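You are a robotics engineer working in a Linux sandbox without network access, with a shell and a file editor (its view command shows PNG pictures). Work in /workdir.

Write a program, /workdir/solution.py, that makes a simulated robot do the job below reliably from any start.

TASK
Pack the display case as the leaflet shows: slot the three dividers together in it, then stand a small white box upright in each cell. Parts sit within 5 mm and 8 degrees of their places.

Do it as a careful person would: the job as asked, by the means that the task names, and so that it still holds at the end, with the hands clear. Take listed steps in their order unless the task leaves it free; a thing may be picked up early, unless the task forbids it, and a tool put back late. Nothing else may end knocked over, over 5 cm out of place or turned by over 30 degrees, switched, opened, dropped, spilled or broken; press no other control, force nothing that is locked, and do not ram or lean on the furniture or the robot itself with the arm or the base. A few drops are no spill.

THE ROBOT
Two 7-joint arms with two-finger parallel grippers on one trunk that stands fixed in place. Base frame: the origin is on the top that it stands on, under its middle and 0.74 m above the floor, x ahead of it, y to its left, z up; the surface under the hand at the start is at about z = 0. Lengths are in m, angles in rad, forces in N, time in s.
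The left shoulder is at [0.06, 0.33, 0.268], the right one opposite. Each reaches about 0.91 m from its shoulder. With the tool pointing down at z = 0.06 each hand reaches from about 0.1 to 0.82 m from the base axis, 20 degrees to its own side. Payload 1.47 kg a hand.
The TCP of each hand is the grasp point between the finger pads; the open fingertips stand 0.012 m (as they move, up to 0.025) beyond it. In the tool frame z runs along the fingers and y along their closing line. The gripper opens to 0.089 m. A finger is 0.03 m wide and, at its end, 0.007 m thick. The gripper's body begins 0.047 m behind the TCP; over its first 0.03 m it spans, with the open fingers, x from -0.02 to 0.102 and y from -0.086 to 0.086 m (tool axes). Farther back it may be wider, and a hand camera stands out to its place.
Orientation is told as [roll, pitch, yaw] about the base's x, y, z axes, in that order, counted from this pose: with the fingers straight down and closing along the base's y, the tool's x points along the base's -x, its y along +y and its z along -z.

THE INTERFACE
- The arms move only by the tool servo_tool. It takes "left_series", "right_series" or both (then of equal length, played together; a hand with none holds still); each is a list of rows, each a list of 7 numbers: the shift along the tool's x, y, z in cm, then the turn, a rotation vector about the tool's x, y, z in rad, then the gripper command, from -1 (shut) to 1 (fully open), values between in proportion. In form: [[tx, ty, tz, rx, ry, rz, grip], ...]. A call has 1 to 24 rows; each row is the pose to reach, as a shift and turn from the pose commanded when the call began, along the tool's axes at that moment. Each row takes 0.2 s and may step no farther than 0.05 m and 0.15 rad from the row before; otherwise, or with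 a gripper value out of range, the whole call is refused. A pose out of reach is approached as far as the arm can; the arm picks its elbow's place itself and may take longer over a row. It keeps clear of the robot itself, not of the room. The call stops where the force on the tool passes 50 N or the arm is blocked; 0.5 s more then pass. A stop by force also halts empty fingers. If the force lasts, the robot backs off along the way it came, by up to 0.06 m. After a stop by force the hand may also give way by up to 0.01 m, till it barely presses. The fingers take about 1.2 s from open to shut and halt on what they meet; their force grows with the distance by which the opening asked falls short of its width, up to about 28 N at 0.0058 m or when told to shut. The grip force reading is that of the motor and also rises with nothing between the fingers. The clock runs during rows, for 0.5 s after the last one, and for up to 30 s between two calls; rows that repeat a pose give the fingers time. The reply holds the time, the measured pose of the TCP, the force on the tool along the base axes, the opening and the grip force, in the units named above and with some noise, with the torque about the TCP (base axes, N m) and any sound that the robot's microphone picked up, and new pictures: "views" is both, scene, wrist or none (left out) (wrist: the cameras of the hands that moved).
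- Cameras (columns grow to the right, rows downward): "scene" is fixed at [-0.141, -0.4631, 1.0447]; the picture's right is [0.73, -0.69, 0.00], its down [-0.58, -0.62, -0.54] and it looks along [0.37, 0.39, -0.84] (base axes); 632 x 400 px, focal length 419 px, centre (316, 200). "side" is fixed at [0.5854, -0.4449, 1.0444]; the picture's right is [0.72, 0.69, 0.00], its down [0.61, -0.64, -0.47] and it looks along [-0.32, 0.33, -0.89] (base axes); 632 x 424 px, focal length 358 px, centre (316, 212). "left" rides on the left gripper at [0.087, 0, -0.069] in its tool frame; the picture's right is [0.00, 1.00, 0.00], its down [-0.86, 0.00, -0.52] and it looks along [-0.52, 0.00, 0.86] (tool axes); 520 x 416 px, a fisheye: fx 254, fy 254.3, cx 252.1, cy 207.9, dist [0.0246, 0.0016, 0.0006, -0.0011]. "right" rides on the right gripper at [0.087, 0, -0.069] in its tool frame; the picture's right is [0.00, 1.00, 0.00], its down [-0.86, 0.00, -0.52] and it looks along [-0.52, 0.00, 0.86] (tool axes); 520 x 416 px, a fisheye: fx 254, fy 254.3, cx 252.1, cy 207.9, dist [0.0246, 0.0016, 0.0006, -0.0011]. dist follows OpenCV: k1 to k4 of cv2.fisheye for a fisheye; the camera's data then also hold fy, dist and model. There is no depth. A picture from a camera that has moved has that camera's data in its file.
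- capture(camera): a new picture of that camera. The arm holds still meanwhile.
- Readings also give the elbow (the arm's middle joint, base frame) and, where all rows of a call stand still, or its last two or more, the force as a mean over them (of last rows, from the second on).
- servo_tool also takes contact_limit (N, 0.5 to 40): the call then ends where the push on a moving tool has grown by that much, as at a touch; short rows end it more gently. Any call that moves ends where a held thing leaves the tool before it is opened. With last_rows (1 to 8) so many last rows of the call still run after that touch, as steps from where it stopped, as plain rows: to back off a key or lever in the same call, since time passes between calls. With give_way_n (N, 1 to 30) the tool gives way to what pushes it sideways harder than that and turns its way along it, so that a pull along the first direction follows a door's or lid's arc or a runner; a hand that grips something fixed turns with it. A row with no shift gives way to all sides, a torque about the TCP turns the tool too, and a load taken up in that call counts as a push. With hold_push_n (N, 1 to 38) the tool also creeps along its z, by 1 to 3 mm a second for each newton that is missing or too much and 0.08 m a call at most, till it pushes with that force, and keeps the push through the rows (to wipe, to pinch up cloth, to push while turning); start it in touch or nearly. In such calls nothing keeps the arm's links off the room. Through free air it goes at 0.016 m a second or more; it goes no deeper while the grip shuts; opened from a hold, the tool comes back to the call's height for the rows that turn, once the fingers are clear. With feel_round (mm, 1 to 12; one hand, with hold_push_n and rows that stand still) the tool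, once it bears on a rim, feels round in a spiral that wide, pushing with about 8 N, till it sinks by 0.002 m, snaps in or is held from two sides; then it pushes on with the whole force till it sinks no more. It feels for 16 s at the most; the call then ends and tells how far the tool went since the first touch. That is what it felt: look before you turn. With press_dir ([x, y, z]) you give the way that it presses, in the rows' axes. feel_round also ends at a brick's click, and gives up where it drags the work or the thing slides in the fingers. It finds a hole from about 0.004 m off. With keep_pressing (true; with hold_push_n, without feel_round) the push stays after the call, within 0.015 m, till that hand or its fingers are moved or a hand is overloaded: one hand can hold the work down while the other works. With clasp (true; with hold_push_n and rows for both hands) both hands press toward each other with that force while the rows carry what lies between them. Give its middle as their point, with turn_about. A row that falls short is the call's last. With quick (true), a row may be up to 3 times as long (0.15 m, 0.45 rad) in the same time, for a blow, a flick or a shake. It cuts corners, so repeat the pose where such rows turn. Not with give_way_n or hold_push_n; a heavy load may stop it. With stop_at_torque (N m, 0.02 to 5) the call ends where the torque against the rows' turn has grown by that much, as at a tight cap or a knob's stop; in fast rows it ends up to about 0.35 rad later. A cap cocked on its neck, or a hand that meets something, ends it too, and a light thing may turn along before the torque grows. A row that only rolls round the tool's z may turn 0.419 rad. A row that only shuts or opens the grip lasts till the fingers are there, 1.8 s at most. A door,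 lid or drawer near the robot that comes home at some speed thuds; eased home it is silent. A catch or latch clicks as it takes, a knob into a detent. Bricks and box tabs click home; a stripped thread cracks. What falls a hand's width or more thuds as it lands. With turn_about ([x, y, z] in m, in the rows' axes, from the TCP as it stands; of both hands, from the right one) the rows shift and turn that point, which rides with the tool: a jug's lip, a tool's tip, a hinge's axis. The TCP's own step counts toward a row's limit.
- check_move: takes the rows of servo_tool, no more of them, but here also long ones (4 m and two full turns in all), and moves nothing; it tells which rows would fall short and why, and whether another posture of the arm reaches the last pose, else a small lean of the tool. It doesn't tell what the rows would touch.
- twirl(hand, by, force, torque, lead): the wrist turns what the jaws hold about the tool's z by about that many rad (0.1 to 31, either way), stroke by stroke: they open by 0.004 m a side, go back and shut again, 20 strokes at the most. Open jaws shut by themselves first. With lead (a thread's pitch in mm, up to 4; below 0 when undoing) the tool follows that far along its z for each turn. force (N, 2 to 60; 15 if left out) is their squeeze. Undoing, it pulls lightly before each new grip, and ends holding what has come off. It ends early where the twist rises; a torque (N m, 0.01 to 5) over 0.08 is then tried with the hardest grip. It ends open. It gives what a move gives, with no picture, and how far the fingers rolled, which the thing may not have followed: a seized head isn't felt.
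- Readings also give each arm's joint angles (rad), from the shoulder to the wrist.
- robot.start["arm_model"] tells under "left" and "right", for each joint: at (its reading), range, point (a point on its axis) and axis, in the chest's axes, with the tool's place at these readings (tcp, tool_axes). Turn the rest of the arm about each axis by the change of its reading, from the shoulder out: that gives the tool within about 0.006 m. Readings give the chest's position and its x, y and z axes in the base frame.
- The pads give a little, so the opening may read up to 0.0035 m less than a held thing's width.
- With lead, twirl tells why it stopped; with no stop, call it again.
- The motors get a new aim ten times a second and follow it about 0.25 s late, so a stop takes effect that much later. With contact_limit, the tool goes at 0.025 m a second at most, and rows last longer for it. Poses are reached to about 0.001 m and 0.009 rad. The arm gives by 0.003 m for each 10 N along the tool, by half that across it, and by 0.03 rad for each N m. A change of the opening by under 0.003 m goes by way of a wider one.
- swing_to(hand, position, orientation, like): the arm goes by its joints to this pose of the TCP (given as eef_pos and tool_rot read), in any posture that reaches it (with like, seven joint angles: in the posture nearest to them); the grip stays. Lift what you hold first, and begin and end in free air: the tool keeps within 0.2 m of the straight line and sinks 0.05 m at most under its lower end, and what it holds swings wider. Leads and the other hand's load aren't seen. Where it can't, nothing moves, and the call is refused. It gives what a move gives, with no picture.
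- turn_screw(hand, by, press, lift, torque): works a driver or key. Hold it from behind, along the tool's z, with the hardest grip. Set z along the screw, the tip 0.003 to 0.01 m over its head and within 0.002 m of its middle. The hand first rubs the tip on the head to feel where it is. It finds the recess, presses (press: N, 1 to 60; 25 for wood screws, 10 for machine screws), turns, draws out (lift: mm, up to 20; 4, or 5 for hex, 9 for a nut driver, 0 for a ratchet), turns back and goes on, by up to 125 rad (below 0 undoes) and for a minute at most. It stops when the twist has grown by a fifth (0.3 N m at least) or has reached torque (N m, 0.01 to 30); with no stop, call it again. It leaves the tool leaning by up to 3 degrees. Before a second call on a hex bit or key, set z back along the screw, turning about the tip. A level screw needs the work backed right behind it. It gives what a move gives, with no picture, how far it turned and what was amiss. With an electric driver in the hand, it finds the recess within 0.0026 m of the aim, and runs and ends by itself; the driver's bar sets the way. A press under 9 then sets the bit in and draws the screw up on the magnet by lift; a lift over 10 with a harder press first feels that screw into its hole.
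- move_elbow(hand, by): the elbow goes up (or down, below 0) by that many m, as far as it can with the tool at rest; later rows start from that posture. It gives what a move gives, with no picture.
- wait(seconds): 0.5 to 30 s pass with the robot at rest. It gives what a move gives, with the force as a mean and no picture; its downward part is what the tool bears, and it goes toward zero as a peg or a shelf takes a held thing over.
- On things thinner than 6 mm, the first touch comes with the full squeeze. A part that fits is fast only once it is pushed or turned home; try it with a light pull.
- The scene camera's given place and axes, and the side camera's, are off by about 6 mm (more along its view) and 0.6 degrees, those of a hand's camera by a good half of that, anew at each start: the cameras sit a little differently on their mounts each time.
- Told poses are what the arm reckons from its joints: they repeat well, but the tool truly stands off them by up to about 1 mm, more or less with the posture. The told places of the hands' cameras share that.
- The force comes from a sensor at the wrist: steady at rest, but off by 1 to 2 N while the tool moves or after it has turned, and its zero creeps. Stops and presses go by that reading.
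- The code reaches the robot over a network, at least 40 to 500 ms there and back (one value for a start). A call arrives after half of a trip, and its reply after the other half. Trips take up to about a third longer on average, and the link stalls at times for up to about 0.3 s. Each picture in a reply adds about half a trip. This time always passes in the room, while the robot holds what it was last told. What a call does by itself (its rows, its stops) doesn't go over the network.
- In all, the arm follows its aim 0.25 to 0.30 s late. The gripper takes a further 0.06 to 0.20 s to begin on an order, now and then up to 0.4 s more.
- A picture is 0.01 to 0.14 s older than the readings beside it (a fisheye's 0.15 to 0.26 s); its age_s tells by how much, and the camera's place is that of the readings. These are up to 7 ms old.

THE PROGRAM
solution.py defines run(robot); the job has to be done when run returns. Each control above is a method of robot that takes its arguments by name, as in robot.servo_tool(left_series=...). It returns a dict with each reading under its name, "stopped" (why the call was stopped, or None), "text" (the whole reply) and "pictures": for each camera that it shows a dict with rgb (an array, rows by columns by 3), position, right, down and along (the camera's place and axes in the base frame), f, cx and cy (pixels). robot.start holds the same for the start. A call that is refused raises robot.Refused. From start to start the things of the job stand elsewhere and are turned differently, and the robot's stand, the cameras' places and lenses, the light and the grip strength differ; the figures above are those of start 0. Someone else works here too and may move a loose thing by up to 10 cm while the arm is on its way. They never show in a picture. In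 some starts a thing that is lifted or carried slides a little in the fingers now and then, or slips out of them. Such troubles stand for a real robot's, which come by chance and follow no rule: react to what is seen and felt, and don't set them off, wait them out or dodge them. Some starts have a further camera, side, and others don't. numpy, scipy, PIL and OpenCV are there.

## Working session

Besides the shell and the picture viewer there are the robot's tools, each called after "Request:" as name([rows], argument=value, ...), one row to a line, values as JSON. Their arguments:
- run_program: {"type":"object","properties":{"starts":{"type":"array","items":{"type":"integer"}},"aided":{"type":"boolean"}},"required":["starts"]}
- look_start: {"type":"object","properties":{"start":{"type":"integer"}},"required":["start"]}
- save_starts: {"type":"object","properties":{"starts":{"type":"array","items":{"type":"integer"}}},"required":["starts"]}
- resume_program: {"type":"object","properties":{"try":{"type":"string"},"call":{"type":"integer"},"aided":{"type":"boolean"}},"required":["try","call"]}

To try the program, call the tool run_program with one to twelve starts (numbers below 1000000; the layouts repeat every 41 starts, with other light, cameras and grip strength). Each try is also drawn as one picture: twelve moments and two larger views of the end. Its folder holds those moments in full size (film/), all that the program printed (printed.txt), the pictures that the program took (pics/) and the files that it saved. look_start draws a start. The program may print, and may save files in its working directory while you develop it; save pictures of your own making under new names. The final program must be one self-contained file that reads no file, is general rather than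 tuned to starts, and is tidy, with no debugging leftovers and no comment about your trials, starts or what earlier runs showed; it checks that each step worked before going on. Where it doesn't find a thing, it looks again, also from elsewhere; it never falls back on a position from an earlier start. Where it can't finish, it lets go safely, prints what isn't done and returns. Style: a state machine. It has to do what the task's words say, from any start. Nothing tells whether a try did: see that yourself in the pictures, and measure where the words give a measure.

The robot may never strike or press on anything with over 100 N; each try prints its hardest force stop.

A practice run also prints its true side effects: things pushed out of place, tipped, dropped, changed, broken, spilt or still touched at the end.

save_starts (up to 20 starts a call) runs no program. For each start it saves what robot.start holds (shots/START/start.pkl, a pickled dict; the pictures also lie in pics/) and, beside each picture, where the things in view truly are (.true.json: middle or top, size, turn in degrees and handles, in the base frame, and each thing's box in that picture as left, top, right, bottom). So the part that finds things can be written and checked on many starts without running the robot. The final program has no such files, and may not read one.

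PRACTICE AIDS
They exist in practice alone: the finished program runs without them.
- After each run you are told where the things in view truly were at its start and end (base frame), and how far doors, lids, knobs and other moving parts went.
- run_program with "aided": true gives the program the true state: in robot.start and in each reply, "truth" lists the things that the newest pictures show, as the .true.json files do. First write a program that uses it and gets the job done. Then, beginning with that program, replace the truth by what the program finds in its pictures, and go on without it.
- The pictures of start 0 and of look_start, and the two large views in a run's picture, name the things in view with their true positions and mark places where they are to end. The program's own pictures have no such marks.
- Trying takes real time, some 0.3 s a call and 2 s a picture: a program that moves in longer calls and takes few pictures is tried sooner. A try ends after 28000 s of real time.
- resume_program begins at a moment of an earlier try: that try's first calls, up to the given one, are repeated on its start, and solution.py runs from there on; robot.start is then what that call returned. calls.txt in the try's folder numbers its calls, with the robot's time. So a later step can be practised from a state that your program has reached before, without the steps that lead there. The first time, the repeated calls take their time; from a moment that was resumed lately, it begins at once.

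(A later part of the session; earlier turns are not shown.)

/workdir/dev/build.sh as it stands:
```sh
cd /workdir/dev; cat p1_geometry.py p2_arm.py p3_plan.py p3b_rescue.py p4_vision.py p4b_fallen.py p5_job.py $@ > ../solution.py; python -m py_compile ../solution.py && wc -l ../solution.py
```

Request:
run_program(starts=[136,137,139,140,145,146,148,150,152,154,156,158], aided=true)

```text
start 136: the program ran to its end; ended at 933 s after 502 calls; force stops 0; side effects: none; picture: runs/051_start136/film.png
truly, at the start (base frame, m): short divider middle [0.178, 0.255, 0.052], turned -98.0 degrees; long divider middle [0.24, 0.247, 0.052], turned -98.0 degrees; long divider middle [0.301, 0.238, 0.052], turned -98.0 degrees; small white box middle [0.092, -0.148, 0.058], turned -55.0 degrees; small white box middle [0.116, -0.524, 0.058], turned 153.0 degrees; small white box middle [0.409, -0.377, 0.058], turned 84.0 degrees; small white box middle [0.211, -0.412, 0.058], turned 16.0 degrees; small white box middle [0.281, -0.288, 0.058], turned -170.0 degrees; small white box middle [0.394, -0.563, 0.058], turned 40.0 degrees; leaflet middle [0.534, -0.063, 0.133], turned -89.0 degrees; display case middle [0.285, -0.05, 0.04], turned -90.0 degrees
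truly, at the end (base frame, m): short divider middle [0.286, -0.051, 0.047], turned -180.0 degrees; long divider middle [0.239, 0.247, 0.052], turned -98.0 degrees; long divider middle [0.315, -0.051, 0.047], turned -90.0 degrees; small white box middle [0.092, -0.148, 0.058], turned -55.0 degrees; small white box middle [0.116, -0.524, 0.058], turned 153.0 degrees; small white box middle [0.409, -0.377, 0.058], turned 84.0 degrees; small white box middle [0.211, -0.412, 0.058], turned 16.0 degrees; small white box middle [0.281, -0.288, 0.058], turned -170.0 degrees; small white box middle [0.394, -0.563, 0.058], turned 40.0 degrees; divider stand middle [0.239, 0.247, 0.015], turned -98.0 degrees; display case middle [0.285, -0.05, 0.04], turned -90.0 degrees
Setback: the short divider is not in the fingers, which stand 0 mm apart
Setback: the short divider is not in the fingers, which stand 0 mm apart
Setback: the long divider is not in the fingers, which stand 0 mm apart
Setback: the long divider is not in the fingers, which stand 0 mm apart

start 137: the program ran to its end; ended at 1008 s after 503 calls; force stops 0; side effects: cross divider is still touched; picture: runs/051_start137/film.png
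truly, at the start (base frame, m): short divider middle [0.197, 0.463, 0.052], turned -117.0 degrees; long divider middle [0.252, 0.435, 0.052], turned -117.0 degrees; long divider middle [0.307, 0.406, 0.052], turned -117.0 degrees; small white box middle [0.11, -0.121, 0.058], turned 77.0 degrees; small white box middle [0.255, -0.374, 0.058], turned -99.0 degrees; small white box middle [0.3, -0.161, 0.058], turned 45.0 degrees; small white box middle [0.349, -0.309, 0.058], turned 75.0 degrees; small white box middle [0.441, -0.103, 0.058], turned -94.0 degrees; small white box middle [0.449, -0.308, 0.058], turned 96.0 degrees; leaflet middle [0.616, 0.156, 0.133], turned -86.0 degrees; display case middle [0.285, 0.1, 0.04], turned -90.0 degrees; divider stand middle [0.252, 0.435, 0.015], turned -117.0 degrees; marker pen middle [0.62, -0.47, 0.009], turned -25.0 degrees
truly, at the end (base frame, m): short divider middle [0.285, 0.101, 0.047], turned 0.0 degrees; long divider middle [0.258, 0.34, 0.177], turned -132.0 degrees; long divider middle [0.313, 0.101, 0.047], turned 90.0 degrees; small white box middle [0.11, -0.121, 0.058], turned 77.0 degrees; small white box middle [0.255, -0.374, 0.058], turned -99.0 degrees; small white box middle [0.3, -0.161, 0.058], turned 45.0 degrees; small white box middle [0.349, -0.309, 0.058], turned 75.0 degrees; small white box middle [0.441, -0.103, 0.058], turned -94.0 degrees; small white box middle [0.449, -0.308, 0.058], turned 96.0 degrees; divider stand middle [0.252, 0.435, 0.015], turned -117.0 degrees; display case middle [0.285, 0.1, 0.04], turned -90.0 degrees; leaflet middle [0.616, 0.156, 0.133], turned -86.0 degrees
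Setback: the short divider is not in the fingers, which stand 0 mm apart
Setback: the short divider is not in the fingers, which stand 0 mm apart
Setback: the long divider is not in the fingers, which stand 0 mm apart
Setback: the long divider is not in the fingers, which stand 0 mm apart
Setback: the long divider is not in the fingers, which stand 0 mm apart

start 139: the program ran to its end; ended at 867 s after 438 calls; force stops 0; side effects: none; picture: runs/051_start139/film.png
truly, at the start (base frame, m): short divider middle [0.245, 0.557, 0.052], turned -86.0 degrees; long divider middle [0.307, 0.561, 0.052], turned -86.0 degrees; long divider middle [0.369, 0.564, 0.052], turned -86.0 degrees; small white box middle [0.15, -0.134, 0.058], turned -94.0 degrees; small white box middle [0.283, -0.187, 0.058], turned -119.0 degrees; small white box middle [0.45, 0.292, 0.058], turned -104.0 degrees; small white box middle [0.297, -0.034, 0.058], turned -174.0 degrees; small white box middle [0.423, -0.109, 0.058], turned -92.0 degrees; small white box middle [0.525, -0.101, 0.058], turned -103.0 degrees; divider stand middle [0.307, 0.561, 0.015], turned -86.0 degrees; display case middle [0.285, 0.25, 0.04], turned -90.0 degrees; leaflet middle [0.633, 0.224, 0.133], turned -90.0 degrees
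truly, at the end (base frame, m): short divider middle [0.286, 0.251, 0.047], turned -180.0 degrees; long divider middle [0.344, 0.557, 0.052], turned -88.0 degrees; long divider middle [0.405, 0.56, 0.052], turned -88.0 degrees; small white box middle [0.15, -0.134, 0.058], turned -94.0 degrees; small white box middle [0.283, -0.187, 0.058], turned -119.0 degrees; small white box middle [0.45, 0.292, 0.058], turned -104.0 degrees; small white box middle [0.297, -0.034, 0.058], turned -175.0 degrees; small white box middle [0.423, -0.109, 0.058], turned -92.0 degrees; small white box middle [0.525, -0.101, 0.058], turned -103.0 degrees; divider stand middle [0.342, 0.557, 0.015], turned -88.0 degrees; display case middle [0.285, 0.25, 0.04], turned -90.0 degrees
Setback: the short divider is not in the fingers, which stand 0 mm apart
Setback: the short divider is not in the fingers, which stand 0 mm apart
Setback: the short divider is not in the fingers, which stand 0 mm apart
Setback: the short divider is not in the fingers, which stand 71 mm apart
Setback: the long divider is not where it was

start 140: the program ran to its end; ended at 811 s after 334 calls; force stops 0; side effects: spine divider is still touched; picture: runs/051_start140/film.png
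truly, at the start (base frame, m): short divider middle [0.195, 0.565, 0.052], turned -68.0 degrees; long divider middle [0.252, 0.588, 0.052], turned -68.0 degrees; long divider middle [0.31, 0.611, 0.052], turned -68.0 degrees; small white box middle [0.134, -0.034, 0.058], turned -128.0 degrees; small white box middle [0.152, -0.206, 0.058], turned 104.0 degrees; small white box middle [0.255, -0.004, 0.058], turned -81.0 degrees; small white box middle [0.28, -0.171, 0.058], turned -61.0 degrees; small white box middle [0.419, -0.145, 0.058], turned 22.0 degrees; small white box middle [0.416, -0.289, 0.058], turned 15.0 degrees; leaflet middle [0.55, 0.183, 0.133], turned -99.0 degrees; divider stand middle [0.252, 0.588, 0.015], turned -68.0 degrees; display case middle [0.285, 0.25, 0.04], turned -90.0 degrees
truly, at the end (base frame, m): short divider middle [0.331, 0.03, 0.3], turned -151.0 degrees; long divider middle [0.254, 0.589, 0.052], turned -68.0 degrees; long divider middle [0.31, 0.611, 0.052], turned -68.0 degrees; small white box middle [0.134, -0.034, 0.058], turned -128.0 degrees; small white box middle [0.152, -0.206, 0.058], turned 104.0 degrees; small white box middle [0.255, -0.004, 0.058], turned -81.0 degrees; small white box middle [0.28, -0.171, 0.058], turned -61.0 degrees; small white box middle [0.419, -0.145, 0.058], turned 22.0 degrees; small white box middle [0.416, -0.289, 0.058], turned 15.0 degrees; leaflet middle [0.55, 0.183, 0.133], turned -99.0 degrees; display case middle [0.285, 0.25, 0.04], turned -90.0 degrees
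Setback: the short divider is not in the fingers, which stand 0 mm apart
Setback: the short divider is not in the fingers, which stand 0 mm apart

start 145: the program ran to its end; ended at 964 s after 484 calls; force stops 0; side effects: cross divider is still touched; picture: runs/051_start145/film.png
truly, at the start (base frame, m): short divider middle [0.229, 0.377, 0.052], turned -63.0 degrees; long divider middle [0.285, 0.405, 0.052], turned -63.0 degrees; long divider middle [0.34, 0.434, 0.052], turned -63.0 degrees; small white box middle [0.354, -0.014, 0.058], turned 86.0 degrees; small white box middle [0.206, -0.301, 0.058], turned -50.0 degrees; small white box middle [0.275, -0.154, 0.058], turned 40.0 degrees; small white box middle [0.471, -0.335, 0.058], turned -146.0 degrees; small white box middle [0.449, -0.189, 0.058], turned -74.0 degrees; small white box middle [0.043, -0.158, 0.058], turned -170.0 degrees; leaflet middle [0.532, 0.116, 0.133], turned -89.0 degrees; display case middle [0.185, 0.1, 0.04], turned -90.0 degrees; divider stand middle [0.285, 0.405, 0.015], turned -63.0 degrees
truly, at the end (base frame, m): short divider middle [0.183, 0.099, 0.047], turned 0.0 degrees; long divider middle [0.285, 0.406, 0.052], turned -63.0 degrees; long divider middle [0.291, 0.071, 0.08], turned -157.0 degrees; small white box middle [0.354, -0.014, 0.058], turned 86.0 degrees; small white box middle [0.206, -0.301, 0.058], turned -50.0 degrees; small white box middle [0.275, -0.154, 0.058], turned 40.0 degrees; small white box middle [0.471, -0.335, 0.058], turned -146.0 degrees; small white box middle [0.449, -0.189, 0.058], turned -74.0 degrees; small white box middle [0.043, -0.158, 0.058], turned -170.0 degrees; display case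 middle [0.184, 0.099, 0.04], turned -90.0 degrees; leaflet middle [0.532, 0.116, 0.133], turned -89.0 degrees; divider stand middle [0.285, 0.406, 0.015], turned -63.0 degrees
Setback: the short divider is not in the fingers, which stand 0 mm apart
Setback: the short divider is not in the fingers, which stand 0 mm apart
Setback: the long divider is not in the fingers, which stand 0 mm apart
Setback: the long divider is not in the fingers, which stand 0 mm apart

start 146: the program ran to its end; ended at 965 s after 488 calls; force stops 0; side effects: none; picture: runs/051_start146/film.png
truly, at the start (base frame, m): short divider middle [0.16, 0.588, 0.052], turned -115.0 degrees; long divider middle [0.217, 0.563, 0.052], turned -115.0 degrees; long divider middle [0.273, 0.537, 0.052], turned -115.0 degrees; small white box middle [0.116, 0.041, 0.058], turned -76.0 degrees; small white box middle [0.2, -0.174, 0.058], turned 161.0 degrees; small white box middle [0.447, 0.191, 0.058], turned -105.0 degrees; small white box middle [0.328, -0.185, 0.058], turned -86.0 degrees; small white box middle [0.314, -0.022, 0.058], turned -68.0 degrees; small white box middle [0.544, -0.029, 0.058], turned 79.0 degrees; leaflet middle [0.604, 0.302, 0.133], turned -90.0 degrees; display case middle [0.285, 0.25, 0.04], turned -90.0 degrees; divider stand middle [0.217, 0.563, 0.015], turned -115.0 degrees
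truly, at the end (base frame, m): short divider middle [0.285, 0.249, 0.047], turned 0.0 degrees; long divider middle [0.448, 0.085, 0.078], turned -104.0 degrees; long divider middle [0.282, 0.532, 0.052], turned -110.0 degrees; small white box middle [0.116, 0.041, 0.058], turned -76.0 degrees; small white box middle [0.2, -0.174, 0.058], turned 161.0 degrees; small white box middle [0.447, 0.192, 0.058], turned -105.0 degrees; small white box middle [0.328, -0.185, 0.058], turned -86.0 degrees; small white box middle [0.314, -0.022, 0.058], turned -68.0 degrees; small white box middle [0.544, -0.029, 0.058], turned 79.0 degrees; display case middle [0.286, 0.25, 0.04], turned -90.0 degrees; leaflet middle [0.604, 0.302, 0.133], turned -90.0 degrees
Setback: the short divider is not in the fingers, which stand 0 mm apart
Setback: the short divider is not in the fingers, which stand 0 mm apart
Setback: the long divider is not in the fingers, which stand 0 mm apart
Setback: the long divider is not where it was
Setback: the long divider is not in the fingers, which stand 0 mm apart

start 148: the program ran to its end; ended at 867 s after 440 calls; force stops 0; side effects: cross divider is still touched; picture: runs/051_start148/film.png
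truly, at the start (base frame, m): short divider middle [0.281, 0.581, 0.052], turned -121.0 degrees; long divider middle [0.334, 0.549, 0.052], turned -121.0 degrees; long divider middle [0.387, 0.517, 0.052], turned -121.0 degrees; small white box middle [0.148, -0.021, 0.058], turned 19.0 degrees; small white box middle [0.327, -0.094, 0.058], turned -2.0 degrees; small white box middle [0.383, 0.02, 0.058], turned -93.0 degrees; small white box middle [0.078, -0.14, 0.058], turned -93.0 degrees; small white box middle [0.284, -0.19, 0.058], turned 6.0 degrees; small white box middle [0.475, -0.198, 0.058], turned -36.0 degrees; divider stand middle [0.334, 0.549, 0.015], turned -121.0 degrees; display case middle [0.285, 0.25, 0.04], turned -90.0 degrees; leaflet middle [0.636, 0.309, 0.133], turned -90.0 degrees
truly, at the end (base frame, m): short divider middle [0.284, 0.25, 0.049], turned -180.0 degrees; long divider middle [0.315, 0.241, 0.096], turned 100.0 degrees; long divider middle [0.389, 0.516, 0.052], turned -121.0 degrees; small white box middle [0.148, -0.021, 0.058], turned 19.0 degrees; small white box middle [0.327, -0.094, 0.058], turned -2.0 degrees; small white box middle [0.383, 0.02, 0.058], turned -93.0 degrees; small white box middle [0.078, -0.14, 0.058], turned -93.0 degrees; small white box middle [0.284, -0.19, 0.058], turned 6.0 degrees; small white box middle [0.475, -0.198, 0.058], turned -36.0 degrees; display case middle [0.284, 0.25, 0.04], turned -90.0 degrees; leaflet middle [0.636, 0.309, 0.133], turned -90.0 degrees; divider stand middle [0.334, 0.549, 0.015], turned -121.0 degrees
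Setback: the short divider is not in the fingers, which stand 0 mm apart
Setback: the short divider is not in the fingers, which stand 0 mm apart
Setback: the long divider is not in the fingers, which stand 0 mm apart
Setback: the long divider is not in the fingers, which stand 0 mm apart

start 150: the program ran to its end; ended at 1008 s after 462 calls; force stops 0; side effects: none; picture: runs/051_start150/film.png
truly, at the start (base frame, m): short divider middle [0.335, 0.198, 0.052], turned -102.0 degrees; long divider middle [0.395, 0.186, 0.052], turned -102.0 degrees; long divider middle [0.456, 0.173, 0.052], turned -102.0 degrees; small white box middle [0.121, -0.448, 0.058], turned -156.0 degrees; small white box middle [0.146, -0.642, 0.058], turned 9.0 degrees; small white box middle [0.295, -0.383, 0.058], turned 9.0 degrees; small white box middle [0.302, -0.551, 0.058], turned -88.0 degrees; small white box middle [0.442, -0.303, 0.058], turned 57.0 degrees; small white box middle [0.473, -0.457, 0.058], turned -56.0 degrees; display case middle [0.285, -0.15, 0.04], turned -90.0 degrees; leaflet middle [0.619, -0.127, 0.133], turned -89.0 degrees; divider stand middle [0.395, 0.186, 0.015], turned -102.0 degrees
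truly, at the end (base frame, m): short divider middle [0.283, -0.151, 0.047], turned 180.0 degrees; long divider middle [0.403, 0.001, 0.018], turned -37.0 degrees; long divider middle [0.459, 0.172, 0.052], turned -102.0 degrees; small white box middle [0.121, -0.448, 0.058], turned -156.0 degrees; small white box middle [0.146, -0.642, 0.058], turned 9.0 degrees; small white box middle [0.295, -0.383, 0.058], turned 9.0 degrees; small white box middle [0.302, -0.551, 0.058], turned -88.0 degrees; small white box middle [0.442, -0.303, 0.058], turned 57.0 degrees; small white box middle [0.473, -0.457, 0.058], turned -56.0 degrees; divider stand middle [0.398, 0.185, 0.015], turned -102.0 degrees; leaflet middle [0.619, -0.127, 0.133], turned -89.0 degrees; display case middle [0.284, -0.151, 0.04], turned -90.0 degrees
Setback: the short divider is not in the fingers, which stand 0 mm apart
Setback: the short divider is not in the fingers, which stand 0 mm apart
Setback: the long divider is not in the fingers, which stand 0 mm apart
Setback: the long divider is not in the fingers, which stand 0 mm apart

start 152: the program ran to its end; ended at 916 s after 473 calls; force stops 0; side effects: cross divider is still touched; picture: runs/051_start152/film.png
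truly, at the start (base frame, m): short divider middle [0.205, 0.033, 0.052], turned -73.0 degrees; long divider middle [0.264, 0.052, 0.052], turned -73.0 degrees; long divider middle [0.324, 0.07, 0.052], turned -73.0 degrees; small white box middle [0.09, -0.459, 0.058], turned -175.0 degrees; small white box middle [0.106, -0.568, 0.058], turned 93.0 degrees; small white box middle [0.34, -0.496, 0.058], turned 36.0 degrees; small white box middle [0.213, -0.603, 0.058], turned -117.0 degrees; small white box middle [0.507, -0.561, 0.058], turned 27.0 degrees; small white box middle [0.317, -0.737, 0.058], turned -162.0 degrees; divider stand middle [0.264, 0.052, 0.015], turned -73.0 degrees; leaflet middle [0.57, -0.159, 0.133], turned -101.0 degrees; display case middle [0.285, -0.25, 0.04], turned -90.0 degrees
truly, at the end (base frame, m): short divider middle [0.286, -0.25, 0.047], turned 0.0 degrees; long divider middle [0.368, -0.189, 0.087], turned -76.0 degrees; long divider middle [0.324, 0.07, 0.052], turned -73.0 degrees; small white box middle [0.09, -0.459, 0.058], turned -175.0 degrees; small white box middle [0.106, -0.568, 0.058], turned 93.0 degrees; small white box middle [0.34, -0.496, 0.058], turned 36.0 degrees; small white box middle [0.213, -0.603, 0.058], turned -117.0 degrees; small white box middle [0.507, -0.561, 0.058], turned 27.0 degrees; small white box middle [0.317, -0.737, 0.058], turned -162.0 degrees; display case middle [0.286, -0.25, 0.04], turned -90.0 degrees; leaflet middle [0.57, -0.159, 0.133], turned -101.0 degrees; divider stand middle [0.264, 0.052, 0.015], turned -73.0 degrees
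Setback: the short divider is not in the fingers, which stand 0 mm apart
Setback: the short divider is not in the fingers, which stand 0 mm apart
Setback: the long divider is not in the fingers, which stand 0 mm apart
Setback: the long divider is not in the fingers, which stand 0 mm apart

start 154: the program ran to its end; ended at 943 s after 440 calls; force stops 0; side effects: none; picture: runs/051_start154/film.png
truly, at the start (base frame, m): short divider middle [0.267, 0.45, 0.052], turned -90.0 degrees; long divider middle [0.329, 0.449, 0.052], turned -90.0 degrees; long divider middle [0.391, 0.449, 0.052], turned -90.0 degrees; small white box middle [0.144, -0.062, 0.058], turned 77.0 degrees; small white box middle [0.212, -0.218, 0.058], turned 17.0 degrees; small white box middle [0.398, -0.078, 0.058], turned -169.0 degrees; small white box middle [0.347, -0.23, 0.058], turned 57.0 degrees; small white box middle [0.491, -0.243, 0.058], turned -76.0 degrees; small white box middle [0.448, 0.077, 0.058], turned 99.0 degrees; leaflet middle [0.617, 0.143, 0.133], turned -93.0 degrees; display case middle [0.285, 0.15, 0.04], turned -90.0 degrees; divider stand middle [0.329, 0.449, 0.015], turned -90.0 degrees
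truly, at the end (base frame, m): short divider middle [0.284, 0.151, 0.047], turned 0.0 degrees; long divider middle [0.291, 0.316, 0.095], turned -167.0 degrees; long divider middle [0.393, 0.449, 0.052], turned -90.0 degrees; small white box middle [0.144, -0.062, 0.058], turned 77.0 degrees; small white box middle [0.212, -0.218, 0.058], turned 17.0 degrees; small white box middle [0.398, -0.078, 0.058], turned -169.0 degrees; small white box middle [0.347, -0.23, 0.058], turned 57.0 degrees; small white box middle [0.491, -0.243, 0.058], turned -76.0 degrees; small white box middle [0.448, 0.077, 0.058], turned 99.0 degrees; divider stand middle [0.329, 0.449, 0.015], turned -90.0 degrees; leaflet middle [0.617, 0.143, 0.133], turned -93.0 degrees; display case middle [0.284, 0.151, 0.04], turned -90.0 degrees
Setback: the short divider is not in the fingers, which stand 0 mm apart
Setback: the short divider is not in the fingers, which stand 0 mm apart
Setback: the short divider is not in the fingers, which stand 0 mm apart
Setback: the long divider is not in the fingers, which stand 0 mm apart

start 156: the program ran to its end; ended at 877 s after 369 calls; force stops 0; side effects: none; picture: runs/051_start156/film.png
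truly, at the start (base frame, m): short divider middle [0.157, 0.484, 0.052], turned -66.0 degrees; long divider middle [0.214, 0.508, 0.052], turned -66.0 degrees; long divider middle [0.271, 0.533, 0.052], turned -66.0 degrees; small white box middle [0.184, -0.147, 0.058], turned 79.0 degrees; small white box middle [0.21, -0.305, 0.058], turned -167.0 degrees; small white box middle [0.223, -0.039, 0.058], turned 1.0 degrees; small white box middle [0.361, -0.241, 0.058], turned -93.0 degrees; small white box middle [0.368, -0.106, 0.058], turned 97.0 degrees; small white box middle [0.557, -0.23, 0.058], turned 37.0 degrees; leaflet middle [0.53, 0.122, 0.133], turned -88.0 degrees; display case middle [0.285, 0.15, 0.04], turned -90.0 degrees; divider stand middle [0.214, 0.508, 0.015], turned -66.0 degrees
truly, at the end (base frame, m): short divider middle [0.281, 0.156, 0.005], turned -123.0 degrees; long divider middle [0.214, 0.508, 0.052], turned -66.0 degrees; long divider middle [0.271, 0.533, 0.052], turned -66.0 degrees; small white box middle [0.184, -0.147, 0.058], turned 79.0 degrees; small white box middle [0.21, -0.305, 0.058], turned -167.0 degrees; small white box middle [0.294, -0.301, 0.173], turned -1.0 degrees; small white box middle [0.361, -0.241, 0.058], turned -93.0 degrees; small white box middle [0.368, -0.106, 0.058], turned 97.0 degrees; small white box middle [0.557, -0.23, 0.058], turned 37.0 degrees; display case middle [0.284, 0.149, 0.04], turned -90.0 degrees; leaflet middle [0.53, 0.122, 0.133], turned -88.0 degrees; divider stand middle [0.214, 0.508, 0.015], turned -66.0 degrees
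Setback: the short divider is not in the fingers, which stand 0 mm apart
Setback: the box is not in the fingers, which stand 0 mm apart

start 158: the program ran to its end; ended at 982 s after 494 calls; force stops 0; side effects: cross divider is still touched; picture: runs/051_start158/film.png
truly, at the start (base frame, m): short divider middle [0.207, 0.086, 0.052], turned -85.0 degrees; long divider middle [0.269, 0.091, 0.052], turned -85.0 degrees; long divider middle [0.331, 0.097, 0.052], turned -85.0 degrees; small white box middle [0.534, -0.583, 0.058], turned 106.0 degrees; small white box middle [0.122, -0.495, 0.058], turned 4.0 degrees; small white box middle [0.327, -0.502, 0.058], turned 158.0 degrees; small white box middle [0.304, -0.679, 0.058], turned -142.0 degrees; small white box middle [0.47, -0.372, 0.058], turned 85.0 degrees; small white box middle [0.132, -0.716, 0.058], turned -140.0 degrees; leaflet middle [0.635, -0.194, 0.133], turned -91.0 degrees; divider stand middle [0.269, 0.091, 0.015], turned -85.0 degrees; display case middle [0.285, -0.25, 0.04], turned -90.0 degrees
truly, at the end (base frame, m): short divider middle [0.283, -0.25, 0.047], turned 180.0 degrees; long divider middle [0.314, -0.25, 0.147], turned -90.0 degrees; long divider middle [0.33, 0.096, 0.052], turned -85.0 degrees; small white box middle [0.534, -0.583, 0.058], turned 106.0 degrees; small white box middle [0.122, -0.495, 0.058], turned 4.0 degrees; small white box middle [0.327, -0.502, 0.058], turned 158.0 degrees; small white box middle [0.304, -0.679, 0.058], turned -142.0 degrees; small white box middle [0.47, -0.372, 0.058], turned 85.0 degrees; small white box middle [0.132, -0.716, 0.058], turned -140.0 degrees; display case middle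 [0.284, -0.25, 0.04], turned -90.0 degrees; leaflet middle [0.635, -0.194, 0.133], turned -91.0 degrees; divider stand middle [0.268, 0.091, 0.015], turned -85.0 degrees
Setback: the short divider is not in the fingers, which stand 0 mm apart
Setback: the short divider is not in the fingers, which stand 0 mm apart
Setback: the long divider is not in the fingers, which stand 0 mm apart
Setback: the long divider is not in the fingers, which stand 0 mm apart
Setback: the long divider is not in the fingers, which stand 6 mm apart
```

```bash
cd /workdir/dev; cp bak10/solution_046.py ../solution.py; for d in ../runs/051_*; do echo $d drops $(grep -c DROP $d/out.txt) setbacks $(grep -c Setback $d/out.txt) handmiss $(grep -c "did not get hold" $d/out.txt) $(tail -2 $d/out.txt | cut -c1-100| tr '\n' ' '); done
```

```text
../runs/051_start136 drops 4 setbacks 4 handmiss 0 DONE TIME real s 1703 cpu 228
../runs/051_start137 drops 5 setbacks 5 handmiss 0 DONE TIME real s 1707 cpu 230
../runs/051_start139 drops 2 setbacks 5 handmiss 0 DONE TIME real s 1747 cpu 253
../runs/051_start140 drops 2 setbacks 2 handmiss 0 DONE TIME real s 1741 cpu 324
../runs/051_start145 drops 4 setbacks 4 handmiss 0 DONE TIME real s 1710 cpu 195
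../runs/051_start146 drops 4 setbacks 5 handmiss 0 DONE TIME real s 1720 cpu 223
../runs/051_start148 drops 4 setbacks 4 handmiss 0 DONE TIME real s 1720 cpu 278
../runs/051_start150 drops 4 setbacks 4 handmiss 0 DONE TIME real s 1764 cpu 221
../runs/051_start152 drops 4 setbacks 4 handmiss 0 DONE TIME real s 1731 cpu 252
../runs/051_start154 drops 3 setbacks 4 handmiss 0 DONE TIME real s 1720 cpu 250
../runs/051_start156 drops 2 setbacks 2 handmiss 0 DONE TIME real s 1722 cpu 301
../runs/051_start158 drops 4 setbacks 5 handmiss 0 DONE TIME real s 1706 cpu 222
```

```bash
cd /workdir/runs; for s in 140 148 156; do echo == $s; grep -v -E "check:|regrasp|recover|corrected|calibrate|find_parts" 051_start$s/out.txt | cut -c1-130 | sed 's/the force on the tool changed//; s/  */ /g' | tail -$([ $s = 140 ] && echo 48 || echo 22); done
```

```text
== 140
>>> Setback: the short divider is not in the fingers, which stand 0 mm apart
219 #23 search left -> find_fallen
 found short divider 0.59 [219. 545. 30.] tilt 91 err [-0.4 -0.1 -2. 0.5]
 found short divider 0.60 [218. 545. 32.] tilt 88 err [-0.9 -0.3 0.4 -1.7]
 found short divider 0.65 [218. 545. 32.] tilt 88 err [-0.9 -0. 0. -2.2]
 found short divider 0.65 [218. 545. 31.] tilt 88 err [-1.3 0.2 -0.9 -1.6]
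257 #27 examine left -> judge
257 #27 rescue slide ('left', 'drag', array([-60., 0.]))
 stop slide row 15 (left hand): [217.8 544.5 57.2] F [0.2, -0.4, 0.4]
 F -0.4 3.7
320 #27 slide left -> examine
 found short divider 0.45 [171. 547. 30.] tilt 85 err [-0.8 0.6 7.2 24.1]
 found short divider 0.81 [172. 547. 22.] tilt 60 err [ 0.2 0.6 -0.7 -1. ]
348 #31 examine left -> judge
348 #31 rescue slide ('left', 'SHOVE', array([-39., 98.]))
383 #31 slide left -> examine
 found short divider 0.07 [137. 635. 22.] tilt 60 err [-35.5 89.2 -1.1 -0.9]
 found short divider 0.76 [173. 545. 23.] tilt 60 err [ 1. -0.8 -0.3 -1. ]
413 #35 examine left -> examine
 found short divider 0.79 [173. 546. 23.] tilt 60 err [ 0.6 -0.2 -0.4 -1.2]
 found short divider 0.80 [172. 547. 23.] tilt 60 err [ 0.2 0.7 0.1 -1.1]
455 #39 examine left -> judge
455 #39 rescue slide ('left', 'SHOVE', array([ 24., -61.]))
517 #39 slide left -> examine
 found short divider 0.82 [178. 484. 19.] tilt 67 err [-0. 0.1 0.5 0.2]
 found short divider 0.84 [178. 485. 18.] tilt 67 err [-0.2 1.2 -0.1 0.3]
553 #43 examine left -> judge
553 #43 rescue seize left first 0 cost 3.9 slant 0.7 at [74.1 0. 42.1] suits False
608 #43 seize left -> ease_up
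612 #43 ease_up left -> lift_out
 found short divider 0.59 [326. 28. 308.] tilt 11 err [ 0.2 -0.4 -0.1 -0.1]
639 #45 show left -> level
652 #46 level left -> bring
 HEARD thud
DROP short divider 3 of 6 [363.8 187.2]
>>> Setback: the short divider is not in the fingers, which stand 0 mm apart
684 #49 search left -> find_fallen
 found short divider 0.63 [212. 115. 68.] tilt 95 err [-1.3 1.8 -0.1 -1. ]
 found short divider 0.63 [211. 114. 67.] tilt 95 err [-2.4 1.2 -1.3 -0.9]
 found short divider 0.63 [213. 114. 68.] tilt 96 err [-0.4 1.3 0.4 -0.4]
 found short divider 0.63 [213. 114. 69.] tilt 96 err [-0.2 0.7 0.9 -0.4]
723 #53 examine left -> judge
723 #53 rescue seize left first 0 cost 0.4 slant 1.4 at [34.1 -0. 42.1] suits True
774 #53 seize left -> lift_out
 found short divider 0.51 [331. 30. 300.] tilt 20 err [-0.3 -0.3 0.2 -0.4]
810 #55 show left -> hand_over
DONE TIME
real s 1741 cpu 324
== 148
 found long divider 0.36 [311. 159. 109.] tilt 75 err [ -36.3 -302. 24.2 41.3]
 found long divider 0.32 [305. 276. 107.] tilt 73 err [ -42.5 -184.8 21.8 39.2]
 found long divider 0.42 [348. 459. 87.] tilt 34 err [ 1.1 -1.6 2.3 0.1]
 found long divider 0.42 [348. 459. 87.] tilt 34 err [ 0.9 -1.9 2. -0.1]
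682 #66 examine left -> judge
682 #66 rescue seize left first 0 cost 0.1 slant 0.6 at [30. -0. 38.5] suits True
728 #66 seize left -> lift_out
 found long divider 0.57 [332. 31. 299.] tilt 1 err [ 0.8 -0.4 0.5 0.5]
750 #68 show left -> level
762 #69 level left -> bring
DROP long divider 15 of 16 [314.7 283.4]
>>> Setback: the long divider is not in the fingers, which stand 0 mm apart
788 #72 search left -> find_fallen
 found long divider 0.49 [314. 242. 95.] tilt 15 err [-1.9 0.4 0.4 0.4]
 found long divider 0.48 [315. 240. 97.] tilt 16 err [-1.3 -1.7 1.8 0.7]
 found long divider 0.40 [315. 242. 98.] tilt 16 err [-1.2 -0.4 2.9 0.7]
 found long divider 0.42 [315. 242. 99.] tilt 15 err [-1.1 -0.4 3.5 -0.3]
822 #76 examine left -> judge
822 #76 rescue seize left first 0 cost 0.8 slant 0.3 at [30. 0. 38.5] suits True
867 #76 seize left -> ease_up
DONE TIME
real s 1720 cpu 278
== 156
621 #63 search right -> find_fallen
 found box 0.75 [ 293. -301. 172.] tilt 0 err [-0.6 -0.1 -1.3 0.4]
 found box 0.73 [ 293. -302. 172.] tilt 2 err [-0.8 -1.3 -0.7 2.1]
 found box 0.73 [ 294. -301. 172.] tilt 0 err [-0.3 -0.1 -1.1 0.3]
 found box 0.74 [ 294. -301. 172.] tilt 0 err [-0.5 -0. -1. 0.2]
654 #67 examine right -> judge
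 found short divider 0.35 [281. 165. 5.] tilt 90 err [-0.6 -1.6 -0.2 -0.3]
 found short divider 0.35 [282. 165. 7.] tilt 93 err [-0.3 -1.6 2.2 3.1]
720 #71 examine left -> judge
720 #71 rescue slide ('right', 'drag', array([ 0., -30.]))
 stop slide row 14 (right hand): the force on the tool change [281.7 165.3 31.2] F [0.0, -0.2, 0.7]
 F 2.8 9.1
776 #71 slide right -> examine
 found short divider 0.15 [273. 142. 8.] tilt 91 err [ -9.1 -14.5 3.1 1.4]
 found short divider 0.31 [282. 156. 10.] tilt 92 err [ 0.4 -1. 5.1 1.7]
813 #75 examine left -> judge
813 #75 rescue slide ('left', 'drag', array([-26., -15.]))
 stop slide row 21 (left hand): [307.4 192.9 30.6] F [0.2, -0.1, 0.5]
 F 3.9 7.5
877 #75 slide left -> examine
DONE TIME
real s 1722 cpu 301
```

```bash
cd /workdir/dev; sed -n 1,424p p4_vision.py
```

```text
# ------------------------------------------------------------------------------ pictures

STRIPE_SIDE = 0.0165    # the two pink stripes on a box's top, from its middle
BOX_ROUNDING = 0.002
CARDS = ("short divider", "long divider", "stand")


class View:
    """A picture from a hand's camera, with the place that it was taken from."""

    def __init__(self, picture, arm):
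        self.rgb = picture["rgb"].astype(np.float32) + 4
        self.usual_red = np.median(self.rgb[..., 0])
        self.arm, self.tool = arm, arm.pose
        self.robot_balls = np.r_[arm.link_balls(arm.joints), arm.other.balls()]
        self.focus = np.array([picture["f"], picture["fy"]])
        self.centre = np.array([picture["cx"], picture["cy"]])
        self.distortion = np.r_[picture["dist"][::-1], 1]
        self.clear = self.clear_of_hand(arm.opening)

    @property
    def pose(self):
        return self.tool @ self.arm.camera_mount @ frame(self.arm.camera_error[:3], self.arm.camera_error[3:6])

    @property
    def eye(self):
        return self.pose[:3, 3]

    def pixels(self, points):
        local = carry(inverse(self.pose), points)
        radius = np.maximum(np.hypot(local[..., 0], local[..., 1]), 1e-9)
        angle = np.minimum(np.arctan2(radius, local[..., 2]), 1.5)
        scale = angle * np.polyval(self.distortion, angle ** 2) / radius
        return self.centre + self.focus * (1 + self.arm.camera_error[6]) * local[..., :2] * scale[..., None]

    def rays(self):
        """The direction in which each pixel looks."""
        rows, columns = np.indices(self.clear.shape)
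        flat = (np.dstack([columns, rows]) - self.centre) / (self.focus * (1 + self.arm.camera_error[6]))
        angles = np.linspace(0, 1.5, 100)
        angle = np.interp(np.linalg.norm(flat, axis=-1), angles * np.polyval(self.distortion, angles ** 2), angles)
        return np.dstack([unit(flat) * np.sin(angle)[..., None], np.cos(angle)]) @ self.pose[:3, :3].T

    def clear_of_hand(self, opening):
        """2 where the picture shows the room, 1 on the gripper, 0 outside the lens's circle."""
        lens, mask = np.zeros(self.rgb.shape[:2], np.uint8), np.full(self.rgb.shape[:2], 2, np.uint8)
        cv2.circle(lens, self.centre.astype(int).tolist(), int(1.06 * self.focus[0]), 1, -1)
        tip, pad = fingertip(opening), opening / 2
        solids = [[(x, y, z) for x in (-0.02, 0.03) for y in (-0.05, 0, 0.05) for z in (-0.058, -0.07)]]
        finger = ((-0.001, -0.002), (0.009, -0.002), (-0.001, 0.06), (0.016, 0.04))
        links = ((0, 0.04), (0.028, 0.042), (0.05, 0.09), (-0.01, 0.09))
        for side, outline in itertools.product((-1, 1), (finger, links)):
            solids.append([(x, side * (pad + y), tip - z) for x in (-0.017, 0.017) for y, z in outline])
        for solid in solids:
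            cv2.fillConvexPoly(mask, cv2.convexHull(self.pixels(carry(self.tool, solid)).astype(np.int32)), 1)
        return (lens * mask).astype(np.float32)

    def blurred(self, width):
        view = copy.copy(self)
        view.rgb = cv2.GaussianBlur(self.rgb, (0, 0), width)
        return view

    def sample(self, points, hiders=()):
        """The colours at a table of points, and whether each point is in sight."""
        pixels = self.pixels(points).astype(np.float32)
        before_fingers = (points - self.tool[:3, 3]) @ self.tool[:3, 0] > 0.02
        seen = cv2.remap(self.clear, pixels, None, cv2.INTER_LINEAR) + before_fingers > 1.99
        for thing in hiders:
            seen &= ~thing.hides(points, self.eye)
        return np.maximum(cv2.remap(self.rgb, pixels, None, cv2.INTER_LINEAR), 4), seen


def ramp(values, low, high):
    return np.clip((values - low) / (high - low), 0, 1)


def brownness(colours):
    red, green, blue = np.moveaxis(colours, -1, 0)
    return ramp(blue / red, 0.82, 0.7) * ramp(blue / green, 0.93, 0.86) * ramp(green / red, 1.02, 0.95)


def pinkness(colours):
    return np.log(colours[..., 0] / colours[..., 1])


def lattice(*axes):
    return np.array(list(itertools.product(*axes)), float)


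# ------------------------------------------------------------------------------ finding things
# A likeness tells, for each of many upright poses, how much (0 to 1) a view looks as if the
# thing stood there. `look(probes)` gives the colours at points of the thing's own frame.


def outline_probes(half_length, half_width, margin):
    """Three points by each side of a rectangle, `margin` outside it."""
    shares = np.array([-0.65, 0, 0.65])
    return np.r_[lattice((-half_length - margin, half_length + margin), shares * half_width, [0]),
                 lattice((-half_width - margin, half_width + margin), shares * half_length, [0])[:, (1, 0, 2)]]


def lighter_inside(inside, outside):
    sides = ramp(inside[..., 0] / outside[..., 0], 1.04, 1.3).reshape(-1, 4, 3).mean(axis=2)
    return 0.75 * sides.mean(axis=1) + 0.25 * sides.min(axis=1)


def case_likeness(look, half):
    inside, outside = (brownness(look(outline_probes(*half[:2], margin) + UP * half[2])) for margin in (-0.007, 0.005))
    return (inside * (1 - outside)).mean(axis=1) * brownness(look(outline_probes(*half[:2] / 2, 0) + UP * half[2])).mean(axis=1)


def leaflet_likeness(look, half):
    """Judged by its lower half, since its top is mostly out of the picture."""
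    def border(margin):
        return look(np.r_[lattice((-half[0] - margin, half[0] + margin), [0], half[2] * np.array([-0.85, -0.5, -0.15])),
                          lattice(np.linspace(-0.9, 0.9, 6) * half[0], [0], [-half[2] - margin])])

    outside = border(0.012)
    sheet = look(lattice(np.linspace(-0.9, 0.9, 6) * half[0], [0], half[2] * np.array([-0.9, -0.5, -0.1])))
    light = ramp(sheet[..., 0] / np.median(outside[..., 0], axis=1, keepdims=True), 1.1, 1.4).mean(axis=1)
    return lighter_inside(border(-0.012), outside) * ramp(light, 0.2, 0.75)


def box_likeness(look, half):
    inside, outside = (look(outline_probes(*half[:2], margin) + UP * half[2]) for margin in (-0.005, 0.004))
    lengthwise = np.linspace(-0.045, 0.045, 4)
    stripes, plain = (look(lattice(lengthwise, (-y, y), half[2:])) for y in (STRIPE_SIDE, 0.006))
    glare = ramp(plain[..., 1], 250, 257)
    striped = np.maximum(ramp(pinkness(stripes) - pinkness(plain), 0.005, 0.04), 0.6 * glare).mean(axis=1)
    white = ramp(np.ptp(np.log(plain[..., 0] / plain[..., 2]), axis=1), 0.35, 0.2) * (1 - brownness(plain).mean(axis=1))
    return white * np.sqrt(lighter_inside(inside, outside) * striped)


def divider_likeness(look, half):
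    lengthwise = np.linspace(-1, 1, 8) * (half[0] - 0.005)

    def brown(xs, y, heights):
        return [brownness(look(lattice(xs, [side * y], heights))) for side in (-1, 1)]

    face = np.maximum(*brown(lengthwise, 0.001, (0, half[2] - 0.004))).mean(axis=1)
    beside = np.minimum(*brown(lengthwise, 0.006, half[2:])).mean(axis=1)
    beyond = np.maximum(*brown((-half[0] - 0.007, half[0] + 0.007), 0.001, [half[2] - 0.004])).mean(axis=1)
    return face ** 2 * (1 - 0.7 * beside) * (1 - 0.5 * beyond)


def stand_likeness(look, _half):
    return np.mean([divider_likeness(lambda probes, y=y: look(probes + (0, y, 0)), np.array(SIZES[kind]) / 2)
                    for kind, y in STAND_SLOTS], axis=0)


def plate_likeness(look, half):
    return lighter_inside(*(look(outline_probes(*half[:2], margin) + UP * half[2]) for margin in (-0.004, 0.006)))


LIKENESSES = {"case": case_likeness, "leaflet": leaflet_likeness, "box": box_likeness, "stand": stand_likeness,
              "short divider": divider_likeness, "long divider": divider_likeness, "plate": plate_likeness}


def standing(kind, place):
    """The thing as it stands on the bench or in its stand at (x, y, yaw)."""
    lean = LEAFLET_LEAN if kind == "leaflet" else 0
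    z = SIZES[kind][2] / 2 * np.cos(lean) + (STAND_FLOOR if kind in CARDS else 0)
    return Thing(kind, upright((*place[:2], z), place[2]) @ frame(rotvec=(-lean, 0, 0)))


def place_of(thing):
    return np.array([*thing.middle[:2], yaw_of(thing.pose)])


def likeness(kind, places, views, hiders):
    """The likeness over all views for each place (x, y, yaw); near, steep and whole views count most."""
    model = standing(kind, (0, 0, 0))
    total, weights = np.zeros(len(places)), np.full(len(places), 0.1)
    middles = np.c_[places[:, :2], np.full(len(places), model.middle[2] + model.half[2] * (kind != "leaflet"))]
    for view in views:
        way = view.eye - middles
        shown = np.flatnonzero(unit(way) @ view.pose[:3, 2] < -0.5)
        sights = []

        def look(probes):
            x, y, z = carry(model.pose, probes).T
            spots = places[shown, :1] + 1j * places[shown, 1:2] + np.exp(1j * places[shown, 2:]) * (x + 1j * y)
            colours, seen = view.sample(np.dstack(np.broadcast_arrays(spots.real, spots.imag, z)))
            sights.append(seen)
            return colours

        if len(shown):
            score = LIKENESSES[kind](look, model.half)
            weight = ramp(np.hstack(sights).mean(axis=1), 0.6, 1) ** 3
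            weight *= unit(way[shown])[:, 2] ** 2 / np.linalg.norm(way[shown], axis=1)
            for thing in hiders:
                weight *= ~thing.hides(middles[shown], view.eye)
            total[shown] += weight * score
            weights[shown] += weight
    return total / weights


def likely_spots(kind, spots, views, hiders):
    """The spots (x, y) where the views best agree on the colour of the thing's middle."""
    model = standing(kind, (0, 0, 0))
    if kind in CARDS:
        probes = lattice([0], [0], (0, 0.02, 0.04))
    else:
        probes = lattice((-0.012, 0.012), (-0.012, 0.012), [model.half[2] * (kind != "leaflet")])
    points = np.c_[spots, np.full(len(spots), model.middle[2])][:, None] + probes
    total, count = np.zeros(len(spots)), np.ones(len(spots))
    for view, chunk in itertools.product(views, np.array_split(np.arange(len(spots)), 1 + len(spots) // 30000)):
        colours, seen = view.sample(points[chunk], hiders)
        brown = brownness(colours)
        fits = brown if kind not in ("box", "leaflet") else ramp(colours[..., 0] / view.usual_red, 0.9, 2) * (1 - brown)
        total[chunk] += (fits * seen).sum(axis=1)
        count[chunk] += seen.sum(axis=1)
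    return spots[np.argsort(-total / count)[:700 if kind in CARDS else 1500]]


def find(kind, views, known, most, least=0.5):
    """Up to `most` things of a kind that stand clear of the known ones: [(likeness, thing)], best first."""
    pitch = 0.01 if kind in ("case", "leaflet") else 0.005
    hiders = [thing for thing in known if thing.kind == "leaflet"]
    spots = lattice(np.arange(-0.1, 0.85, pitch), np.arange(-0.95, 0.95, pitch))
    for thing in known:
        spots = spots[thing.distance(np.c_[spots, np.full(len(spots), 0.07)]) > 0.015]
    spots = likely_spots(kind, spots, views, hiders)
    yaws = np.linspace(-np.pi, 0, 36, endpoint=False)
    scores = np.array([likeness(kind, np.c_[spots, np.full(len(spots), yaw)], views, hiders) for yaw in yaws])
    places, scores = np.c_[spots, yaws[scores.argmax(axis=0)]], scores.max(axis=0)
    found = []
    for _ in range(most + 6):
        if scores.max() < least / 2:
            break
        place = places[scores.argmax()]
        scores[np.linalg.norm(spots - place[:2], axis=1) < 0.025] = 0
        found.append(home_in(kind, place, views, hiders, 0.6 * pitch, 2))
    return without_overlaps([pair for pair in found if pair[0] >= least], known)[:most]


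def home_in(kind, place, views, hiders, pitch, count):
    """(likeness, thing) for the best place within `count` steps of `place`."""
    for step, count in ((pitch, count), (pitch * 2 / 3, 2), (pitch / 3, 2)):
        trials = place + lattice(*[range(-count, count + 1)] * 3) * step * (1, 1, 2 / SIZES[kind][0])
        trials = trials[np.abs(trials[:, 2] - place[2]) < np.pi / 4]
        results = likeness(kind, trials, views, hiders)
        place = trials[results >= 0.97 * results.max()].mean(axis=0)
    return results.max(), standing(kind, place)


def without_overlaps(found, known):
    kept = []
    for score, thing in sorted(found, key=lambda pair: -pair[0]):
        spine = carry(thing.pose, lattice(np.linspace(-0.6, 0.6, 9) * thing.half[0], [0], [0]))
        if all(other.distance(spine).min() > 0.012 for other in known + [t for _, t in kept]):
            kept.append((score, thing))
    return kept


# ------------------------------------------------------------------------------ measuring
# A mark is a short straight piece of a thing's outline or pattern. Its response rates each
# place across it, from right to left; above 1 means that the mark shows there.


def steps(profile, spacing, blur=0.0007):
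    """The height of the step at each place of a profile."""
    return ndimage.gaussian_filter1d(profile, blur / spacing, axis=0, order=1, mode="nearest") * 2.5 * blur / spacing


def card_edge(colours, spacing):
    """Card, whether light or dark, gives way to something that isn't brown."""
    profile = colours.mean(axis=0)
    strangeness = profile @ (-0.5, 0, 1)
    inside, outside = (np.roll(strangeness / profile.mean(axis=1), round(way / spacing)) for way in (0.002, -0.002))
    return steps(strangeness, spacing) * ramp(inside, 0.4, 0.3) * ramp(outside, 0.15, 0.4) / 6


def card_end(colours, spacing):
    """A card seen edge on ends: the colour along its line becomes that of its surroundings."""
    strangeness = ndimage.gaussian_filter1d(colours @ (-0.5, 0, 1), 1, axis=0)
    beside = np.maximum(strangeness[0], strangeness[-1])
    return steps(np.clip(strangeness.min(axis=0) / np.maximum(beside, 10), 0, 1), spacing, 0.0013) / 0.25


def box_edge(colours, spacing):
    return -steps(colours.mean(axis=0) @ (1.3, 0, -0.5), spacing) / 8


def stripe(colours, spacing):
    rise, half_width = steps(pinkness(colours.mean(axis=0)), spacing), round(0.0035 / spacing)
    return np.minimum(np.roll(rise, half_width), -np.roll(rise, -half_width)) / 0.015


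@dataclass
class Mark:
    response: object
    middle: np.ndarray
    along: np.ndarray
    length: float

    @property
    def left(self):
        return np.cross(UP, self.along)


def marks_along(response, start, end, length):
    start, end = np.array(start, float), np.array(end, float)
    whole = np.linalg.norm(end - start)
    count = max(1, round(whole / length))
    return [Mark(response, start + (end - start) * (k + 0.5) / count, unit(end - start), whole / count)
            for k in range(count)]


def marks_of(thing, eye):
    """The marks, in the thing's frame, that show from `eye`; the thing lies to their right."""
    x, y, z = thing.half
    eye = carry(inverse(thing.pose), eye)
    marks = []
    for s in (-1, 1):
        if thing.kind == "case":
            marks += marks_along(card_edge, (s * 0.008, s * y, z), (s * (x - 0.004), s * y, z), 0.02)
            marks += marks_along(card_edge, (-s * (x - 0.004), s * y, z), (-s * 0.008, s * y, z), 0.02)
            marks += marks_along(card_edge, (s * x, s * (y - 0.004), z), (s * x, -s * (y - 0.004), z), 0.02)
        elif thing.kind == "box":
            marks += marks_along(stripe, (-0.05, s * STRIPE_SIDE, z), (0.05, s * STRIPE_SIDE, z), 0.02)
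            side, end = rounded_edge(y, z, s * eye[1], eye[2]), rounded_edge(x, z, s * eye[0], eye[2])
            marks += marks_along(box_edge, (-s * 0.05, s * side[0], side[1]), (s * 0.05, s * side[0], side[1]), 0.033)
            marks += marks_along(box_edge, (s * end[0], s * 0.012, end[1]), (s * end[0], -s * 0.012, end[1]), 0.012)
            if s * eye[0] > x + 0.015 and not thing.packed:
                marks += marks_along(box_edge, (s * x, s * 0.012, 0.002 - z), (s * x, -s * 0.012, 0.002 - z), 0.012)
        else:
            if s * eye[1] < y:
                marks += marks_along(card_edge, (-s * (x - 0.004), s * y, z), (s * (x - 0.004), s * y, z), 0.016)
            corners = [(x, z), (x, 0.005), (x - TAB * (thing.kind == "short divider"), 0.005 - z)]
            out, up = max(corners, key=lambda corner: (corner[0] - s * eye[0]) / (eye[2] - corner[1]))
            marks.append(Mark(card_end, np.array([s * out, 0, up]), np.array([0, -s, 0]), 0.010))
    return marks


def rounded_edge(half, top, eye_out, eye_up):
    """Where on a box's rounded top edge the light top seems to end: (outward, upward)."""
    angle = np.clip(np.arctan2(eye_up - top, half - eye_out), 0, np.pi / 2)
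    return half - BOX_ROUNDING * (1 - np.sin(angle)), top - BOX_ROUNDING * (1 - np.cos(angle))


def sight(view, thing, reach, hiders):
    """Seeks the thing's marks, all together, within `reach` of where they should be: [(mark, pixel)]."""
    spacing = 0.00025
    across = np.arange(-reach - 0.006, reach + 0.006, spacing)
    hiders = [other for other in hiders if other is not thing and other.distance(thing.middle) < 0.3]
    marks = marks_of(thing, view.eye)
    shifts = np.linspace(-reach, reach, 1 + 2 * round(reach / 0.001))
    changes = lattice(shifts, shifts, shifts / thing.half[0])
    responses, offsets, votes = [], [], -20 * np.linalg.norm(changes[:, :2], axis=1)
    for mark in marks:
        along = np.linspace(-0.5, 0.5, 2 + int(mark.length / 0.0007)) * mark.length
        points = carry(thing.pose, mark.middle + across[:, None] * mark.left + along[:, None, None] * mark.along)
        colours, seen = view.sample(points)
        seen = seen.all(axis=0) & view.sample(points[[0, -1]], hiders)[1].all(axis=0)
        responses.append(np.maximum(mark.response(colours, spacing), 0) * ndimage.binary_erosion(seen, iterations=6))
        offsets.append(changes @ (*mark.left[:2], mark.middle @ mark.along))
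        votes = votes + np.interp(offsets[-1], across, np.log1p(responses[-1] ** 2))
    found = []
    for mark, response, offset in zip(marks, responses, offsets):
        k = np.clip(np.argmax(response * (np.abs(across - offset[votes.argmax()]) < 0.0015 + reach / 8)), 1, len(across) - 2)
        before, peak, after = response[k - 1:k + 2]
        if peak > max(1, before, after) and min(before, after) > 0:
            place = across[k] + spacing * (after - before) / (4 * peak - 2 * before - 2 * after)
            found.append((mark, view.pixels(carry(thing.pose, mark.middle + place * mark.left))))
    return found


def misses(view, pose, sightings):
    """By how many pixels the marks of a thing at `pose` miss their sightings."""
    if not sightings:
        return np.zeros(0)
    middles, alongs, pixels = map(np.array, zip(*[(mark.middle, mark.along, pixel) for mark, pixel in sightings]))
    expected = view.pixels(carry(pose, middles))
    way = unit(view.pixels(carry(pose, middles + 0.001 * alongs)) - expected)
    return way[:, 0] * (pixels - expected)[:, 1] - way[:, 1] * (pixels - expected)[:, 0]


def best_fit(residuals, spreads):
    """The changes, each expected within its spread, that best do away with the residuals (pixels)."""
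    spreads = np.array(spreads)

    def without_strays(scaled):
        errors = residuals(scaled * spreads)
        return np.r_[2 * np.sign(errors) * np.sqrt(np.log1p((errors / 0.7) ** 2)), scaled]

    rough = least_squares(lambda scaled: np.r_[residuals(scaled * spreads), 0.3 * scaled], 0 * spreads, loss="soft_l1")
    return least_squares(without_strays, rough.x).x * spreads


def nudged(pose, change):
    return pose @ upright((change[0], change[1], 0), change[2])


def measure(thing, view, reach, hiders, spreads=(0.005, 0.005, 0.05)):
    """Moves an upright thing to where the view shows it; gives the marks that agree with that."""
    expected = thing.pose
    for within in (reach, 0.6 * reach, 0.002):
        sightings = sight(view, thing, within, hiders)
        thing.pose = nudged(expected, best_fit(lambda change: misses(view, nudged(expected, change), sightings), spreads))
    return [mark for (mark, _), miss in zip(sightings, misses(view, thing.pose, sightings)) if abs(miss) < 2]


def calibrate(views, case, hiders, camera_spreads):
    """Finds, from several views of the case, its pose and how their camera sits on its mount.

    Gives the number of marks that agree with the result.
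    """
    arm = views[0].arm
    known_error = arm.camera_error
    for reach in (0.014, 0.003):
        sightings = [sight(view, case, reach, hiders) for view in views]

        def residuals(change):
            arm.camera_error = known_error + change[3:]
            return np.concatenate([misses(v, nudged(case.pose, change), s) for v, s in zip(views, sightings)])

        change = best_fit(residuals, [0.01, 0.01, 0.1, *camera_spreads])
        errors = residuals(change)
        case.pose = nudged(case.pose, change)
    return np.sum(np.abs(errors) < 1)
```

```bash
cd /workdir/dev; sh build.sh; mkdir -p bak12; cp p1_*.py p2_*.py p3*.py p4*.py p5_job.py bak12/; cp ../solution.py bak12/solution_052.py
```

```text
2655 ../solution.py
```

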